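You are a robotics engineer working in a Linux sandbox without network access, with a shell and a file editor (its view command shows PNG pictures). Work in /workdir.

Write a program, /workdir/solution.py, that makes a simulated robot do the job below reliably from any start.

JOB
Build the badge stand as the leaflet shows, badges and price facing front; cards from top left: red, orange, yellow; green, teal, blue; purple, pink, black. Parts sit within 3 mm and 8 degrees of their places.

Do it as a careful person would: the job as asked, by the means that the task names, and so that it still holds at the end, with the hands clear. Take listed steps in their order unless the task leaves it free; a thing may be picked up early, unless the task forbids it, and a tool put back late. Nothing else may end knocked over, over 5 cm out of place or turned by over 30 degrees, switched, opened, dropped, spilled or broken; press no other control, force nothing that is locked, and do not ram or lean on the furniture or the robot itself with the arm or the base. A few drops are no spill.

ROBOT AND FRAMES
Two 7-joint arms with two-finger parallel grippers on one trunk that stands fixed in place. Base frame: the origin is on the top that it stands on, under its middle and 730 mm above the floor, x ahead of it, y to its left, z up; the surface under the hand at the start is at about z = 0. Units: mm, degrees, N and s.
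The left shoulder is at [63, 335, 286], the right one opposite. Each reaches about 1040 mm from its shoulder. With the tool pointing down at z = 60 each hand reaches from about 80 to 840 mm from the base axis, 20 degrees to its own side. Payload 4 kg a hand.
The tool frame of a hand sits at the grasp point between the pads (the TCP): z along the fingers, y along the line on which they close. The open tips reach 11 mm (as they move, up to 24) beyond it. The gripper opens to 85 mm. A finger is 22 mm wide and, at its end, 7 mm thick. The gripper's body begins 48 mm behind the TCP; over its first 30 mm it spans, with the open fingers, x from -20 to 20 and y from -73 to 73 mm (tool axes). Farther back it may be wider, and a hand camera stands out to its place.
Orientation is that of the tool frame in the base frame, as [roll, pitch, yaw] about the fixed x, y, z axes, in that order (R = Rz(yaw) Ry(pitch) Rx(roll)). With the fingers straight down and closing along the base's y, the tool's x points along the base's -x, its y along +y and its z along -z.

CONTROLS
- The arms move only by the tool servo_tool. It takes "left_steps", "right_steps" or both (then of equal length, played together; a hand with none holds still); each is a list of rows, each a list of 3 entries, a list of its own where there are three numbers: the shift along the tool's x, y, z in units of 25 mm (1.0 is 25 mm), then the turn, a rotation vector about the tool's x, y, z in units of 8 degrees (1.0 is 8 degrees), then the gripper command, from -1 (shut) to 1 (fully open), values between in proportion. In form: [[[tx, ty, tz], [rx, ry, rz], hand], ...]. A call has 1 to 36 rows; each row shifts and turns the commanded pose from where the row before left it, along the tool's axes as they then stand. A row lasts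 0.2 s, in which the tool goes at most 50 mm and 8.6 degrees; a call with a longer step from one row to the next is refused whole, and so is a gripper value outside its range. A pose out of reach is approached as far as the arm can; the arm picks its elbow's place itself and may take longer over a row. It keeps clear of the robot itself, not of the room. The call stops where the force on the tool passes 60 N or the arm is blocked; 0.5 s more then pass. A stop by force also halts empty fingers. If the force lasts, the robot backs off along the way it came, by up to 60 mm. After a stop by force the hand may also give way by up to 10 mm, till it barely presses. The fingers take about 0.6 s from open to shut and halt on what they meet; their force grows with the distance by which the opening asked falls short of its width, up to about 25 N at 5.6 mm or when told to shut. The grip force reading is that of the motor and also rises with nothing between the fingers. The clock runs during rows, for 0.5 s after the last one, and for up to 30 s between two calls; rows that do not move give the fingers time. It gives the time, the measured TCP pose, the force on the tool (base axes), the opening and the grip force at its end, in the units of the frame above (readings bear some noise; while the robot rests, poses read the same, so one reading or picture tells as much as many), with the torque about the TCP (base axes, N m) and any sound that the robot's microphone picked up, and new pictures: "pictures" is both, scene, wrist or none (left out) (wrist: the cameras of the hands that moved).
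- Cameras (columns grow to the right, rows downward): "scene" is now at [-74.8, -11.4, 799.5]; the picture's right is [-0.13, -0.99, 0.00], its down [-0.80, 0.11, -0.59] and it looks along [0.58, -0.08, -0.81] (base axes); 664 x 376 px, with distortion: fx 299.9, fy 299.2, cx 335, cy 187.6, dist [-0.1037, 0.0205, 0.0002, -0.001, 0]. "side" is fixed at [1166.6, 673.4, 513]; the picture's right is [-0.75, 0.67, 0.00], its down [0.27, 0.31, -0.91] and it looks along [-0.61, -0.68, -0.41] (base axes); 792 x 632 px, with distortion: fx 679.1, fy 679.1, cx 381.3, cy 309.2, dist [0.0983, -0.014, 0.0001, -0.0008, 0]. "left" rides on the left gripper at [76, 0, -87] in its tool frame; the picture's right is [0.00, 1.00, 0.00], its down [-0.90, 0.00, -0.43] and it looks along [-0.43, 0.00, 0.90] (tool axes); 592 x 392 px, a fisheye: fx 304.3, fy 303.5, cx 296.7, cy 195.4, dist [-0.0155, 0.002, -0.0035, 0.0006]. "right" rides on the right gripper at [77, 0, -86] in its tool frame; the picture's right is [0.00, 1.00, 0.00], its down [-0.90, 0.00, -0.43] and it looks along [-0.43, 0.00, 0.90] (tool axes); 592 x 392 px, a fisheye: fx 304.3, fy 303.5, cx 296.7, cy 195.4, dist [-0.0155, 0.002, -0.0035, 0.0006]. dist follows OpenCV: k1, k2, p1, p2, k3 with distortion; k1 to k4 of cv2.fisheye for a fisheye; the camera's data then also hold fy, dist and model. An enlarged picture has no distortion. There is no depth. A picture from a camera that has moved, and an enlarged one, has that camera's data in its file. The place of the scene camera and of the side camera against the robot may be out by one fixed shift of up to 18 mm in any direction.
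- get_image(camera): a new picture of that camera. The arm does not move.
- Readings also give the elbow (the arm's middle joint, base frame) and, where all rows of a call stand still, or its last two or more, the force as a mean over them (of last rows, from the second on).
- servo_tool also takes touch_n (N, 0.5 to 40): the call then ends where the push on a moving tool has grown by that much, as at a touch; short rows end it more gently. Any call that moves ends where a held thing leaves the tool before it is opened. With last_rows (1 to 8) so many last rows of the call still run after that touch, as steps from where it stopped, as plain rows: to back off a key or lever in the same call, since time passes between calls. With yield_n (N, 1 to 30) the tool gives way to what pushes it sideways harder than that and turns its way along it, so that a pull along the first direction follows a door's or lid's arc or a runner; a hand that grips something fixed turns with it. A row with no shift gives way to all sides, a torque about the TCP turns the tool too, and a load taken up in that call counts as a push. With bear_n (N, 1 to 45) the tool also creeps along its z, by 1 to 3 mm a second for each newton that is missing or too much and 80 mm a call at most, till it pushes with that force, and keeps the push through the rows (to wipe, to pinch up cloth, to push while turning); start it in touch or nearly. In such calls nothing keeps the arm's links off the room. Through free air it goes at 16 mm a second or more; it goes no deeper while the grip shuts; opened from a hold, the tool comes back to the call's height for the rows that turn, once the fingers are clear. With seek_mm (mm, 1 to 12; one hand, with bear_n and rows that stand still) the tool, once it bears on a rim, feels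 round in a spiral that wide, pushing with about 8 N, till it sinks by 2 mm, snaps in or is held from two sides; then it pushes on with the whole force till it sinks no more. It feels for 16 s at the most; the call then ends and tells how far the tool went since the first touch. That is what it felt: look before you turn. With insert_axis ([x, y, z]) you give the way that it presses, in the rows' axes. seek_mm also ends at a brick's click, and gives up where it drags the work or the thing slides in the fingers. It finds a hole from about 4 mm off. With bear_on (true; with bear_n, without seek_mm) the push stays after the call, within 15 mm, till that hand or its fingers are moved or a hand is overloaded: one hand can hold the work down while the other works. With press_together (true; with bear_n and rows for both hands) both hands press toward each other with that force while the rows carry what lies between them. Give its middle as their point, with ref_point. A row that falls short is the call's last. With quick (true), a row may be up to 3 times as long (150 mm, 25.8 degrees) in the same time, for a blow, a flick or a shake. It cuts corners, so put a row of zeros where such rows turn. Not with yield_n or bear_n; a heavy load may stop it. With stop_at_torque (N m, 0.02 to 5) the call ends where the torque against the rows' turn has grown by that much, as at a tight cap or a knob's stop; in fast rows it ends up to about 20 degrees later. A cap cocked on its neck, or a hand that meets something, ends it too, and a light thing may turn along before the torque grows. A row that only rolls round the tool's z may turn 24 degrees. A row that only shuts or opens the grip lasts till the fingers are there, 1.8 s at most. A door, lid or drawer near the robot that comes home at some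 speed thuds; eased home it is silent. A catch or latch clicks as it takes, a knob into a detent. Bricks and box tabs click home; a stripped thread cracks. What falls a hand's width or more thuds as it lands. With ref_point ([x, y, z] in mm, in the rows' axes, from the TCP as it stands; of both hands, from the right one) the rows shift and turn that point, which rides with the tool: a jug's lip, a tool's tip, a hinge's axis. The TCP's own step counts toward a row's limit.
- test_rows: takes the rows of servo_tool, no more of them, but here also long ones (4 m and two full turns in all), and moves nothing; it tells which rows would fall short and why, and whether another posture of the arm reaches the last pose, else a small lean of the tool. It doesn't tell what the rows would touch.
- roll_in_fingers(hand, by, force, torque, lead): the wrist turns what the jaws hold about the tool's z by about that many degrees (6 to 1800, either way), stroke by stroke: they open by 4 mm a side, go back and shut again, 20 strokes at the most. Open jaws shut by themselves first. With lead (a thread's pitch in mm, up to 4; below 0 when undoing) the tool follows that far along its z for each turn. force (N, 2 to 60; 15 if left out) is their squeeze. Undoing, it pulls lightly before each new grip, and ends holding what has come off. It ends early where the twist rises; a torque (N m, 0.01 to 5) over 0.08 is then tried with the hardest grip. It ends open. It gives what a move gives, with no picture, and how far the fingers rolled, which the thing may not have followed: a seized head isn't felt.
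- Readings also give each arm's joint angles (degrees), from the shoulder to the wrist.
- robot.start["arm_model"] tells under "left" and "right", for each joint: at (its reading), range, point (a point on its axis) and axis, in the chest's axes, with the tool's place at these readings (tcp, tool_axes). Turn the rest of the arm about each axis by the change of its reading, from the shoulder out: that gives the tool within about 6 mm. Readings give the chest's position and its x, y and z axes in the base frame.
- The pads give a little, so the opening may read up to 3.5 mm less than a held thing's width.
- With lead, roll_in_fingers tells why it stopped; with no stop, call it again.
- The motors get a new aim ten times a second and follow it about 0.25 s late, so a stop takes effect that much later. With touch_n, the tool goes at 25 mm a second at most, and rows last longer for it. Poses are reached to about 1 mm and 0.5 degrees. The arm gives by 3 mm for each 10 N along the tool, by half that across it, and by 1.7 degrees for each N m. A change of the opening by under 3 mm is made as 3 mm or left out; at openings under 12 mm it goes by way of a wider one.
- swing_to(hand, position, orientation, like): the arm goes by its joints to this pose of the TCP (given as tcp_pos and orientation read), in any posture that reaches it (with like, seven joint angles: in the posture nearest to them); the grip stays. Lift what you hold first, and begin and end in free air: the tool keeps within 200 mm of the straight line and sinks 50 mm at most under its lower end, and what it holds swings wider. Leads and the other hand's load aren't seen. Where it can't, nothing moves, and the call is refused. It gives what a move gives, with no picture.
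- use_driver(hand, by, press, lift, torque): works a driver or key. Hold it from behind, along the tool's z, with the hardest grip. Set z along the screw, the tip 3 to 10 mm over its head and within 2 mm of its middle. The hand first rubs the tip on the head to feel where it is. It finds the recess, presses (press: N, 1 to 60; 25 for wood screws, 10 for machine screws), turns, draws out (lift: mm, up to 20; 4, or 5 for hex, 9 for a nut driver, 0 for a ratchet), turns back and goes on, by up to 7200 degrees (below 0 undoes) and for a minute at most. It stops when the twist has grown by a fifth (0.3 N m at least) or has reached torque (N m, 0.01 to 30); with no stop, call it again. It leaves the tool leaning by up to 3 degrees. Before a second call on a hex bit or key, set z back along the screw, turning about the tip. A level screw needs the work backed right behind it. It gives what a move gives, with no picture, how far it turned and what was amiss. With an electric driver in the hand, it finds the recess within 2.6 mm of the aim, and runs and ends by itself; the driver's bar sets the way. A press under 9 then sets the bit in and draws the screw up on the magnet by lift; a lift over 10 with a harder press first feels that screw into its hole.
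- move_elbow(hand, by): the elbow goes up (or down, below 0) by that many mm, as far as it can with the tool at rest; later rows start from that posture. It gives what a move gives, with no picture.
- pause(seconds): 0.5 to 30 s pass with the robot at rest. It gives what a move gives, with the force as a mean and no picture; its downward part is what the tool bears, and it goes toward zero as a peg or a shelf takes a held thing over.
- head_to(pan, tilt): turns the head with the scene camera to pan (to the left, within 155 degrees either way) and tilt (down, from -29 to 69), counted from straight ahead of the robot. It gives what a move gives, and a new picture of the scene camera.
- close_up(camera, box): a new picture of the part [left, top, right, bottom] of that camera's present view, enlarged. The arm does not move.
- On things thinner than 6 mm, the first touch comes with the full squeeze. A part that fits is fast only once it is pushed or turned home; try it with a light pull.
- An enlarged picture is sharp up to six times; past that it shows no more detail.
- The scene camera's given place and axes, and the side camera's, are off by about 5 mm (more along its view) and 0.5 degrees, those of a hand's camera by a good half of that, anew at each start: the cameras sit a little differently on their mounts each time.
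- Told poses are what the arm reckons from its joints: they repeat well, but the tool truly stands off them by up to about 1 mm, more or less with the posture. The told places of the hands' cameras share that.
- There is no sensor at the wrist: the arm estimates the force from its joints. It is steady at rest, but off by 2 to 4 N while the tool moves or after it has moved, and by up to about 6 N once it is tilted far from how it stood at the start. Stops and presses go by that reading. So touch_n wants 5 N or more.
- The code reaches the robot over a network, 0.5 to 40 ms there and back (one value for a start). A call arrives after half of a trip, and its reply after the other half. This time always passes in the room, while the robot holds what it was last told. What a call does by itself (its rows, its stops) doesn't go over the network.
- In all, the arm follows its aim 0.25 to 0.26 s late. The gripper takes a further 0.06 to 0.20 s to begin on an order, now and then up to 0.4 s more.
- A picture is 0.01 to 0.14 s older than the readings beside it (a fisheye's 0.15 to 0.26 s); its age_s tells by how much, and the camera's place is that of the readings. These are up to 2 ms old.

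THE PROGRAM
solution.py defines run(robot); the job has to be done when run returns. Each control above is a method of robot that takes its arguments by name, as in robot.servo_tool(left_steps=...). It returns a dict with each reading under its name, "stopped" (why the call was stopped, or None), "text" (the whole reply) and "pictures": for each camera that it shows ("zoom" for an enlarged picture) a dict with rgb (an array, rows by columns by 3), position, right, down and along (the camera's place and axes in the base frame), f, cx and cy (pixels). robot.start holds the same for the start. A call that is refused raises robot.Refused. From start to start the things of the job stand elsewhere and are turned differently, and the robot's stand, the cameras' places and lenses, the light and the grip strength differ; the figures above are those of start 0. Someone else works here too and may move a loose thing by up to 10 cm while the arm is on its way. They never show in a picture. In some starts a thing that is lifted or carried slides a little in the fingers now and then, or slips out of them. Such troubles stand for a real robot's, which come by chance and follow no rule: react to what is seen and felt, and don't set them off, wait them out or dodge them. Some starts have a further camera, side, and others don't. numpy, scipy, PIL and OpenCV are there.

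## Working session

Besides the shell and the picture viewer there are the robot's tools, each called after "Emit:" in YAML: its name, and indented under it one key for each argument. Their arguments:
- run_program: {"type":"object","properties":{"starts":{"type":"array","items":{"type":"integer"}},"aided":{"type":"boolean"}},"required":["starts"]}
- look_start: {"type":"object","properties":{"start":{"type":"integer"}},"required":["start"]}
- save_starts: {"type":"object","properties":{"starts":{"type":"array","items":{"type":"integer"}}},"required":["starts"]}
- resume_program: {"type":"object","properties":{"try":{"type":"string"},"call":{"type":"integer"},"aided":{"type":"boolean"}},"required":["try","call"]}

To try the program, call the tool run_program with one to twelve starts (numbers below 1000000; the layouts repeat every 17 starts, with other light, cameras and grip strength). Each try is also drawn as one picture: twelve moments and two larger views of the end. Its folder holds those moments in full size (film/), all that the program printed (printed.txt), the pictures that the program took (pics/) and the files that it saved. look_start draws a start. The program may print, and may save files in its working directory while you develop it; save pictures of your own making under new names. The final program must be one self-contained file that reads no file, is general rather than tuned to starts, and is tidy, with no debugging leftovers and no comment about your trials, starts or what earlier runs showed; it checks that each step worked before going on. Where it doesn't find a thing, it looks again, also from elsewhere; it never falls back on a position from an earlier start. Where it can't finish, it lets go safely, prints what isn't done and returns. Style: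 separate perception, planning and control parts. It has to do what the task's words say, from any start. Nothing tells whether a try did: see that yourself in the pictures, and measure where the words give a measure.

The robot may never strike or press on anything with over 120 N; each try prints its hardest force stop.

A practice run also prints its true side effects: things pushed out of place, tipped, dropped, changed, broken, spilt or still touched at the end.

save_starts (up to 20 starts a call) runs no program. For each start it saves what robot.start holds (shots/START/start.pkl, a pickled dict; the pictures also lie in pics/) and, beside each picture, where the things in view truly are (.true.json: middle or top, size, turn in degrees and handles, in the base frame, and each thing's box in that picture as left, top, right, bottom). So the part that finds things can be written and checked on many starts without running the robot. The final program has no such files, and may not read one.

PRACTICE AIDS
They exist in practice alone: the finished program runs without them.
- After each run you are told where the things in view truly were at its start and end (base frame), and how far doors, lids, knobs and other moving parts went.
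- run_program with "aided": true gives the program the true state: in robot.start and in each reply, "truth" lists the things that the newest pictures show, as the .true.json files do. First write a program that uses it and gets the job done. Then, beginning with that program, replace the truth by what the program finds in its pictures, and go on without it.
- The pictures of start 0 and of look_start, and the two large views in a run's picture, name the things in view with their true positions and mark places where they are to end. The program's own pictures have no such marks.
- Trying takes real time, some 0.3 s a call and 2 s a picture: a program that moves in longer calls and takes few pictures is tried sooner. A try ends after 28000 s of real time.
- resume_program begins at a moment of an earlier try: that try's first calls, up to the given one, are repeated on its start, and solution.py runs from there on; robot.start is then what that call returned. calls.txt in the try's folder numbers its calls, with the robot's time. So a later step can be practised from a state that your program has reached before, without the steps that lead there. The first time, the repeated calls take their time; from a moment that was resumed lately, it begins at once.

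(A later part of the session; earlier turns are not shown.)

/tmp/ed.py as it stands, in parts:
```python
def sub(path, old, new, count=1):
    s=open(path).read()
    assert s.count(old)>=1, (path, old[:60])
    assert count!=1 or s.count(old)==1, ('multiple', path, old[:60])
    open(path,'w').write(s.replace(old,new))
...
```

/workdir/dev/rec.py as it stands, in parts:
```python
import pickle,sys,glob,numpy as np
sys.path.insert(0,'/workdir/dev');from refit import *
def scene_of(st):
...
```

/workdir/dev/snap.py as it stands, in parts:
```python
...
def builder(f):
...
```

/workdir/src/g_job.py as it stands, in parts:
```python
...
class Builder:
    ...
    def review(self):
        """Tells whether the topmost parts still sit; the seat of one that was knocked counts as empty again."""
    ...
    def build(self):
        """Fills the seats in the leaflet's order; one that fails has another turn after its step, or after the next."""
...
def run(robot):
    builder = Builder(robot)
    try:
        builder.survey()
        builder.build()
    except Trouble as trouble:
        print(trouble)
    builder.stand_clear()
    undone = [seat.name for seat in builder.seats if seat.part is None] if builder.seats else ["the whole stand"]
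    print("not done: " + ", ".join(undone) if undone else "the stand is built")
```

Emit:
run_program:
  starts: [73,74,83]

```text
start 73: the program ran to its end; ended at 849 s after 486 calls; force stops 0; side effects: none; picture: runs/031_start73/film.png
truly, at the start (base frame, mm): stepped cheek middle [725.0, -45.0, 57.0], turned 90.0 degrees; stepped cheek middle [725.0, 125.0, 57.0], turned 90.0 degrees; plain rail middle [575.0, -157.0, 20.0], turned 180.0 degrees; plain rail middle [575.0, -267.0, 20.0], turned 180.0 degrees; drilled rail middle [575.0, -212.0, 20.0], turned 180.0 degrees; dowel post middle [725.0, 255.0, 61.0], turned 90.0 degrees; dowel post middle [725.0, 325.0, 61.0], turned 90.0 degrees; header sign middle [575.0, -322.0, 30.0], turned 180.0 degrees; price slate middle [660.0, 320.0, 25.0], turned 90.0 degrees; red badge card middle [563.0, 220.0, 44.0], turned 90.0 degrees; orange badge card middle [663.0, 220.0, 44.0], turned 90.0 degrees; yellow badge card middle [463.0, 320.0, 44.0], turned 90.0 degrees; green badge card middle [613.0, 220.0, 44.0], turned 90.0 degrees; teal badge card middle [513.0, 220.0, 44.0], turned 90.0 degrees; blue badge card middle [513.0, 320.0, 44.0], turned 90.0 degrees; purple badge card middle [463.0, 220.0, 44.0], turned 90.0 degrees
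truly, at the end (base frame, mm): stepped cheek middle [560.0, -83.0, 66.0], turned 180.0 degrees; stepped cheek middle [560.0, 113.0, 66.0], turned 180.0 degrees; plain rail middle [560.0, 14.0, 83.0], turned 90.0 degrees; plain rail middle [606.0, 15.0, 53.0], turned -90.0 degrees; drilled rail middle [514.0, 14.0, 113.0], turned 90.0 degrees; dowel post middle [514.0, 128.0, 160.0], turned 90.0 degrees; dowel post middle [514.0, -100.0, 160.0], turned 90.0 degrees; header sign middle [514.0, 15.0, 217.0], turned -90.0 degrees; price slate middle [645.0, 14.0, 36.0], turned 90.0 degrees; red badge card middle [520.0, -48.0, 148.0], turned 90.0 degrees; orange badge card middle [519.0, 14.0, 148.0], turned 90.0 degrees; yellow badge card middle [519.0, 76.0, 148.0], turned 90.0 degrees; green badge card middle [566.0, -48.0, 118.0], turned 90.0 degrees; teal badge card middle [565.0, 14.0, 118.0], turned 90.0 degrees; blue badge card middle [565.0, 75.0, 118.0], turned 90.0 degrees; purple badge card middle [612.0, -47.0, 88.0], turned 90.0 degrees
the stand is built

start 74: the program ran to its end; ended at 1028 s after 569 calls; force stops 0; side effects: none; picture: runs/031_start74/film.png
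truly, at the start (base frame, mm): stepped cheek middle [725.0, -45.0, 57.0], turned 90.0 degrees; stepped cheek middle [725.0, 125.0, 57.0], turned 90.0 degrees; plain rail middle [575.0, -157.0, 20.0], turned 180.0 degrees; plain rail middle [575.0, -267.0, 20.0], turned 180.0 degrees; drilled rail middle [575.0, -212.0, 20.0], turned 180.0 degrees; dowel post middle [725.0, 255.0, 61.0], turned 90.0 degrees; dowel post middle [725.0, 325.0, 61.0], turned 90.0 degrees; header sign middle [575.0, -322.0, 30.0], turned 180.0 degrees; price slate middle [660.0, 320.0, 25.0], turned 90.0 degrees; red badge card middle [563.0, 220.0, 44.0], turned 90.0 degrees; orange badge card middle [663.0, 220.0, 44.0], turned 90.0 degrees; yellow badge card middle [463.0, 320.0, 44.0], turned 90.0 degrees; green badge card middle [613.0, 220.0, 44.0], turned 90.0 degrees; teal badge card middle [513.0, 220.0, 44.0], turned 90.0 degrees; blue badge card middle [513.0, 320.0, 44.0], turned 90.0 degrees; purple badge card middle [463.0, 220.0, 44.0], turned 90.0 degrees
truly, at the end (base frame, mm): stepped cheek middle [561.0, -83.0, 66.0], turned -180.0 degrees; stepped cheek middle [560.0, 113.0, 66.0], turned -180.0 degrees; plain rail middle [560.0, 15.0, 83.0], turned 90.0 degrees; plain rail middle [606.0, 15.0, 53.0], turned 90.0 degrees; drilled rail middle [514.0, 14.0, 113.0], turned 90.0 degrees; dowel post middle [514.0, 128.0, 160.0], turned 90.0 degrees; dowel post middle [514.0, -100.0, 160.0], turned 90.0 degrees; header sign middle [515.0, 14.0, 217.0], turned 90.0 degrees; price slate middle [645.0, 15.0, 36.0], turned 90.0 degrees; red badge card middle [520.0, -48.0, 148.0], turned 90.0 degrees; orange badge card middle [520.0, 15.0, 148.0], turned 90.0 degrees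; yellow badge card middle [520.0, 76.0, 148.0], turned 90.0 degrees; green badge card middle [566.0, -48.0, 118.0], turned 90.0 degrees; teal badge card middle [565.0, 15.0, 118.0], turned 90.0 degrees; blue badge card middle [565.0, 76.0, 118.0], turned 90.0 degrees; purple badge card middle [611.0, -47.0, 88.0], turned 90.0 degrees
the purple card slipped out of the fingers
the stand is built

start 83: the program ran to its end; ended at 888 s after 488 calls; force stops 0; side effects: none; picture: runs/031_start83/film.png
truly, at the start (base frame, mm): stepped cheek middle [775.0, -45.0, 57.0], turned 90.0 degrees; stepped cheek middle [775.0, 125.0, 57.0], turned 90.0 degrees; plain rail middle [710.0, -366.0, 11.0], turned 0.0 degrees; plain rail middle [625.0, -267.0, 20.0], turned 180.0 degrees; drilled rail middle [625.0, -212.0, 20.0], turned 180.0 degrees; dowel post middle [775.0, 255.0, 61.0], turned 90.0 degrees; dowel post middle [775.0, 325.0, 61.0], turned 90.0 degrees; header sign middle [625.0, -322.0, 30.0], turned 180.0 degrees; price slate middle [710.0, 320.0, 25.0], turned 90.0 degrees; red badge card middle [613.0, 220.0, 44.0], turned 90.0 degrees; orange badge card middle [713.0, 220.0, 44.0], turned 90.0 degrees; yellow badge card middle [513.0, 320.0, 44.0], turned 90.0 degrees; green badge card middle [663.0, 220.0, 44.0], turned 90.0 degrees; teal badge card middle [563.0, 220.0, 44.0], turned 90.0 degrees; blue badge card middle [563.0, 320.0, 44.0], turned 90.0 degrees; purple badge card middle [513.0, 220.0, 44.0], turned 90.0 degrees
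truly, at the end (base frame, mm): stepped cheek middle [610.0, -83.0, 66.0], turned -180.0 degrees; stepped cheek middle [610.0, 113.0, 66.0], turned 180.0 degrees; plain rail middle [610.0, 15.0, 83.0], turned -90.0 degrees; plain rail middle [656.0, 15.0, 53.0], turned 90.0 degrees; drilled rail middle [564.0, 15.0, 113.0], turned 90.0 degrees; dowel post middle [563.0, -99.0, 160.0], turned 90.0 degrees; dowel post middle [565.0, 129.0, 160.0], turned 90.0 degrees; header sign middle [564.0, 15.0, 217.0], turned -90.0 degrees; price slate middle [695.0, 15.0, 36.0], turned 90.0 degrees; red badge card middle [569.0, -47.0, 148.0], turned 90.0 degrees; orange badge card middle [570.0, 15.0, 148.0], turned 90.0 degrees; yellow badge card middle [570.0, 77.0, 148.0], turned 90.0 degrees; green badge card middle [615.0, -48.0, 118.0], turned 90.0 degrees; teal badge card middle [615.0, 15.0, 118.0], turned 90.0 degrees; blue badge card middle [616.0, 77.0, 118.0], turned 90.0 degrees; purple badge card middle [661.0, -48.0, 88.0], turned 90.0 degrees
the stand is built
```

View /workdir/runs/031_start83/film.png

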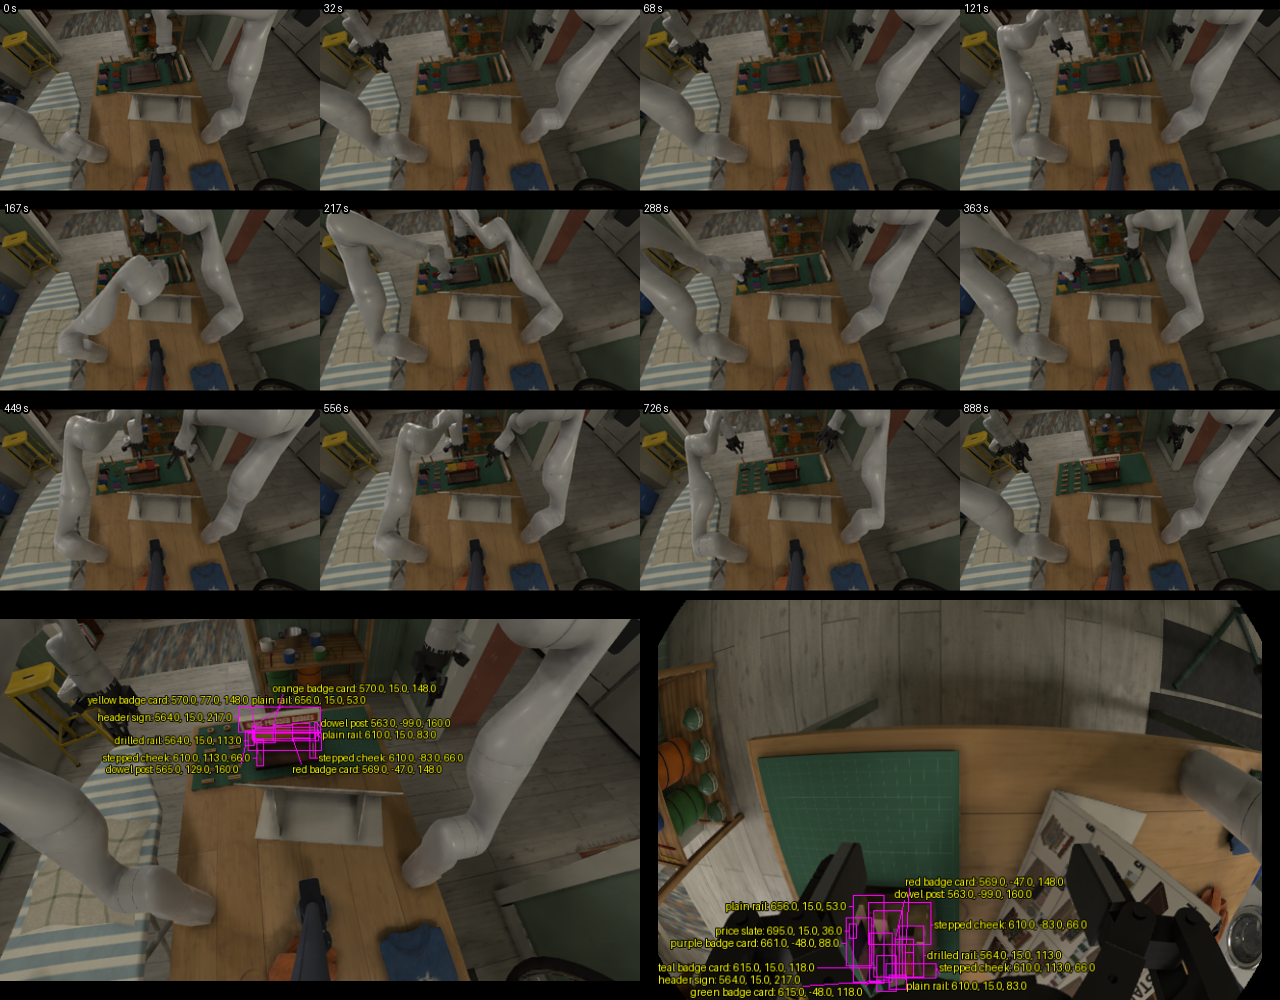

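```bash
cd /workdir; cp -r src src_031; ls runs/031_start83 runs/031_start83/film; ls runs/031_start83/pics | tail -5; cat dev/mont.py
```

```text
runs/031_start83:
calls.txt
film
film.png
pics
printed.txt
solution.py

runs/031_start83/film:
00_0s.png
01_32s.png
02_68s.png
03_121s.png
04_167s.png
05_217s.png
06_288s.png
07_363s.png
08_449s.png
09_556s.png
10_726s.png
11_888s.png
526_zoom.png
531_zoom.json
531_zoom.png
532_zoom.json
532_zoom.png
import sys,cv2,numpy as np
def mont(files,cols,out='/tmp/m.png',gamma=0.7,scale=1.0):
    ims=[cv2.imread(f) if isinstance(f,str) else f for f in files]
    h=max(i.shape[0] for i in ims);w=max(i.shape[1] for i in ims)
    ims=[np.pad(i,((0,h-i.shape[0]),(0,w-i.shape[1]),(0,0))) for i in ims]
    while len(ims)%cols: ims.append(np.zeros_like(ims[0]))
    m=np.vstack([np.hstack(ims[i:i+cols]) for i in range(0,len(ims),cols)])
    m=((m/255.)**gamma*255).astype(np.uint8)
    if scale!=1: m=cv2.resize(m,None,fx=scale,fy=scale,interpolation=cv2.INTER_AREA)
    cv2.imwrite(out,m)
if __name__=='__main__': mont(sys.argv[2:],int(sys.argv[1]))
```

```bash
cd /workdir && for s in 73 74 83; do ls runs/031_start$s/pics/*.png | tail -2; done > /tmp/l.txt; cat /tmp/l.txt; python3 dev/mont.py 2 $(cat /tmp/l.txt); tail -12 runs/031_start83/calls.txt | cut -c1-150
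```

```text
runs/031_start73/pics/528_zoom.png
runs/031_start73/pics/529_zoom.png
runs/031_start74/pics/616_zoom.png
runs/031_start74/pics/617_zoom.png
runs/031_start83/pics/531_zoom.png
runs/031_start83/pics/532_zoom.png
477 870.0 s close_up
478 870.0 s close_up
479 872.0 s servo_tool
480 872.0 s close_up
481 875.4 s servo_tool
482 876.3 s servo_tool
483 877.6 s servo_tool
484 879.5 s servo_tool
485 879.6 s close_up
486 879.6 s close_up
487 885.5 s servo_tool
488 888.0 s servo_tool
```

View /tmp/m.png

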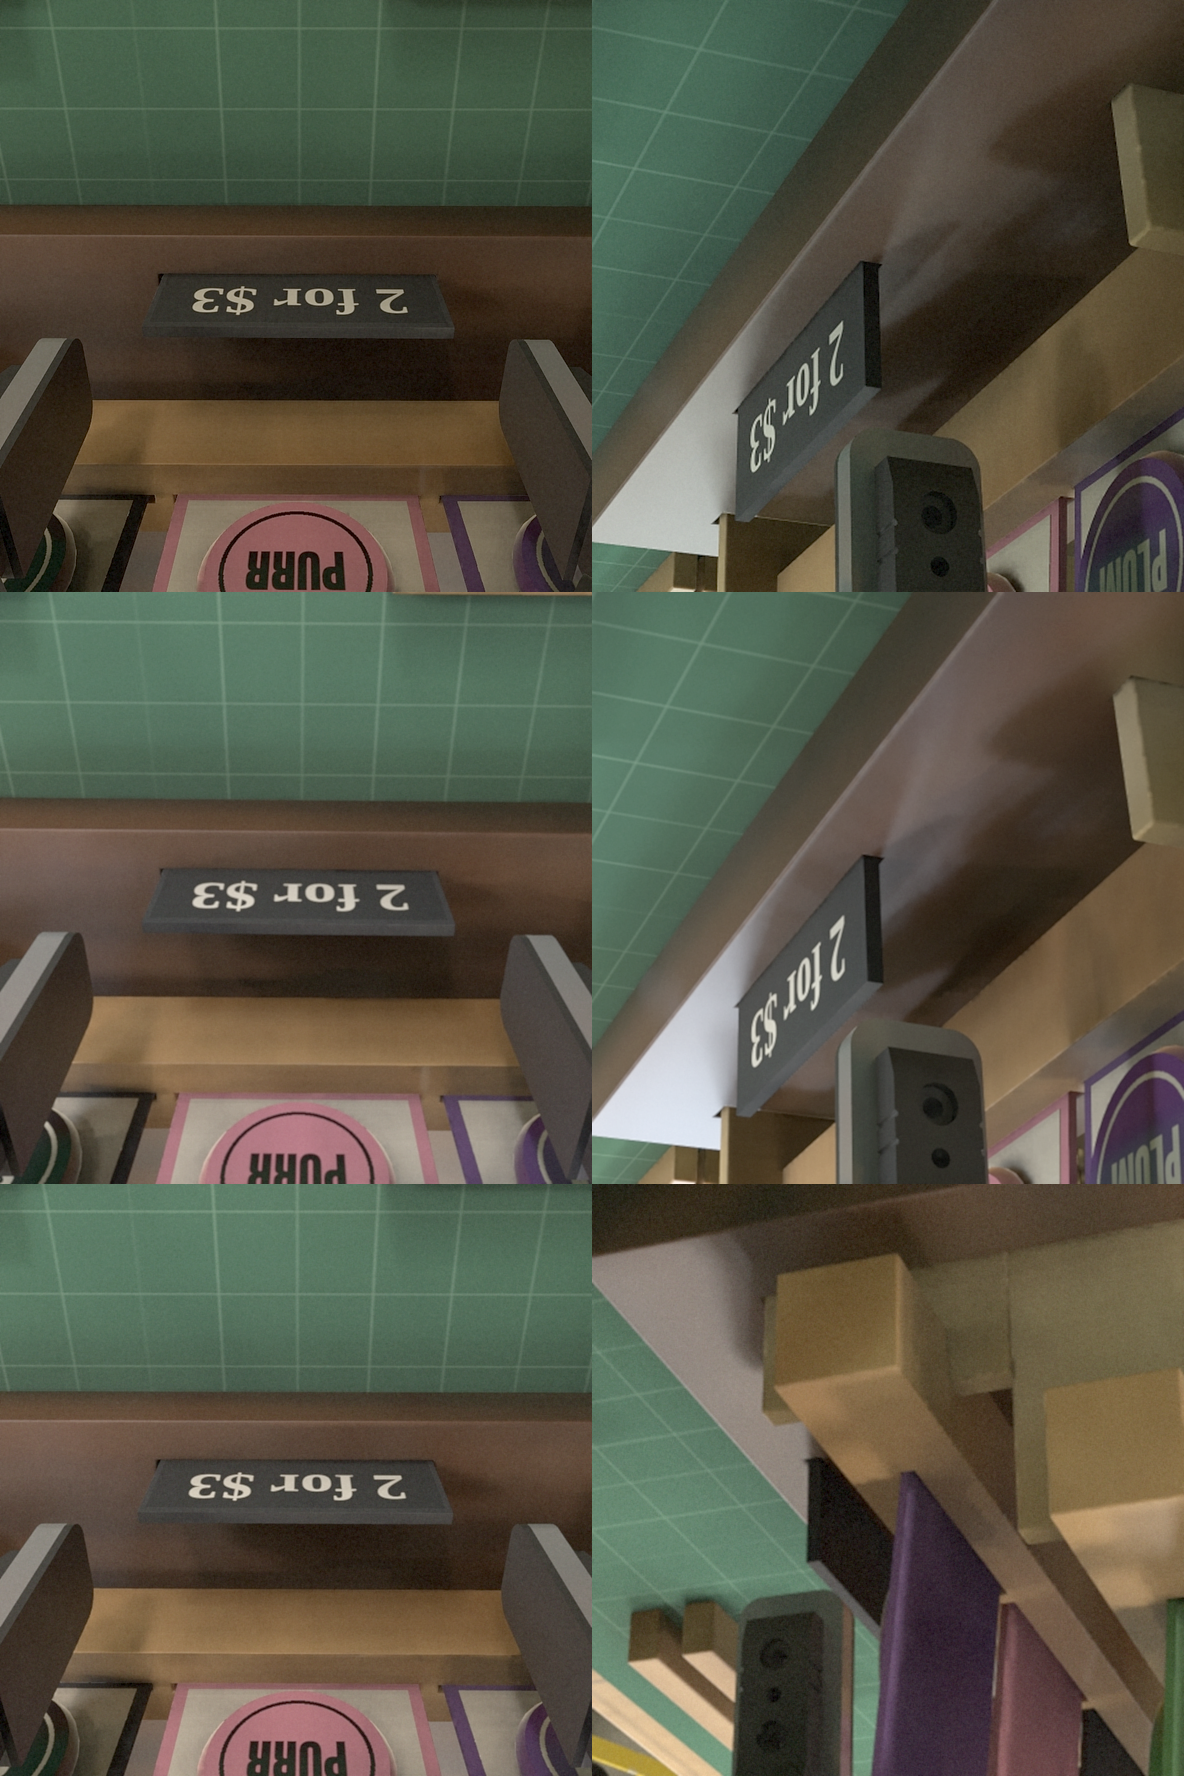

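```bash
cd /workdir && cat runs/0*/printed.txt | sed -E 's/the [a-z]+ card/the card/' | sort | uniq -c | sort -rn | head -40; python3 - <<'E'
import sys
sys.path.insert(0,'/workdir/dev')
from ed import *
sub('src/g_job.py','''        builder.build()
    except Trouble''','''        builder.build()
        if not builder.review():
            builder.build()
    except Trouble''')
E
dev/build.sh dev/trace.py; python3 -c "import solution"; cat dev/gaps.py dev/drops.py
```

```text
     58 there is no grip for the card
     43 the card was dropped for practice; looking for it
     34 there is no grip for the right dowel
     17 the card slipped out of the fingers; looking for it
     17 the card had to be shifted; looking for it
     13 the stand is built
     13 the plain rail was dropped for practice; looking for it
     13 the card is in the fingers' way; looking for it
     12 the dowel was dropped for practice; looking for it
     11 the price slate was dropped for practice; looking for it
     11 the plain rail is not where it was; looking for it
     11 the card is not where it was; looking for it
      9 the right arm finds no way
      9 the cheek was dropped for practice; looking for it
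      9 the card is not to be seen
      9 the card could not be passed on; looking for it
      8 there is no grip for the price slate
      8 the price slate did not go in; looking for it
      8 the plain rail could not be passed on; looking for it
      8 the dowel is not where it was; looking for it
      8 the dowel had to be shifted; looking for it
      8 the dowel had to be dragged; looking for it
      8 done
      7 the plain rail slipped out of the fingers; looking for it
      6 the price slate could not be passed on; looking for it
      6 the header did not go in; looking for it
      6 the dowel is not to be seen
      6 the cheek slipped out of the fingers; looking for it
      5 the cheek is not to be seen
      5 the cheek does not seem to sit right; looking for it
      5 NOT seated
      4 the plain rail is in the fingers' way; looking for it
      4 the header was dropped for practice; looking for it
      4 the fingers met something at the plain rail
      4 the drilled rail was dropped for practice; looking for it
      4 the dowel could not be passed on; looking for it
      4 the card slipped out of the fingers
      4 not done: price slate
      3 the price slate is not rightly between the fingers; looking for it
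      3 the plain rail is not rightly between the fingers; looking for it


# dev only: let one part fall beside its seat, into the stand
_rng=[None];_victim=[]
_IN=Builder.install
def _install(self,grip,seat):
    if _rng[0] is None:
        _rng[0]=np.random.default_rng(int(self.arms[0].robot.start['pictures']['left']['rgb'].sum())%100000)
        _victim.append(self.seats[_rng[0].choice(GAP_SEATS)])
    arm,rng=grip.arm,_rng[0]
    if seat in _victim:
        _victim.clear();way=1 if seat.goal()[0,3]-self.scene.base.pose[0,3]<-30 else -1 if seat.goal()[0,3]-self.scene.base.pose[0,3]>30 else rng.choice([-1,1])
        goals=[shift(way*rng.uniform(16,30),rng.uniform(-25,25)-(0.3*seat.goal()[1,3] if seat.kind is POST else 0),rng.uniform(5,70))@seat.goal(HIGH_HOVER)@inv(arm.hold) for _ in range(9)]
        if self.reach(arm,*goals) is not None:
            part,arm.load=arm.load,None;_say(' DROP',part.name,part.middle)
            arm.opening=min(85,grip.width+14);arm.follow([],5)
            raise Dropped(part,'was dropped for practice')
    return _IN(self,grip,seat)
Builder.install=_install
GAP_SEATS=[5,6,7,8,9,10,11,12]


# dev only: open the fingers on purpose somewhere on the way, to practise the recovery
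_rng=np.random.default_rng(int(abs(np.sum(np.array(range(1,4))))) )
_dropped={}
_IN=Builder.install
def _install(self,grip,seat):
    global _rng
    if not _dropped: _rng=np.random.default_rng(int(self.arms[0].robot.start['pictures']['left']['rgb'].sum())%100000);_dropped[0]=1
    arm=grip.arm
    if seat.name not in _dropped and _rng.random()<DROP_P.get(seat.kind.name,0):
        _dropped[seat.name]=1
        moves=passage(arm,self.other(arm),seat.goal(HIGH_HOVER)@inv(arm.hold),self.obstacles())
        if moves:
            for m,path in moves[:-1]: m.journey(path,2)
            rows=arm.kin.rows(arm.aim,moves[-1][1],45.)
            k=int(_rng.integers(1,len(rows)));arm.follow(rows[:k],0)
            part,arm.load=arm.load,None;_say(' DROP',part.name,part.middle)
            arm.opening=min(85,grip.width+25);arm.follow(rows[k:k+2],4)
            raise Dropped(part,'was dropped for practice')
    return _IN(self,grip,seat)
Builder.install=_install
DROP_P={'cheek':.35,'plain rail':.3,'drilled rail':.3,'card':.2,'dowel':.4,'header':.6,'price slate':.7}
_RL=Builder.release;_leant=[]
def _release(self,arm,opening):
    part=arm.load
    if part.kind is CARD and not _leant and _rng.random()<LEAN_P and part.stands and part.pose[2,3]>45:
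        _leant.append(1);_say(' LEANBACK',part.name)
        arm.move([raised(part.pose,0.5)@turn(X,-9)@inv(arm.hold)],2,pace=4,touch_n=8)
    return _RL(self,arm,opening)
Builder.release=_release
LEAN_P=.12
```

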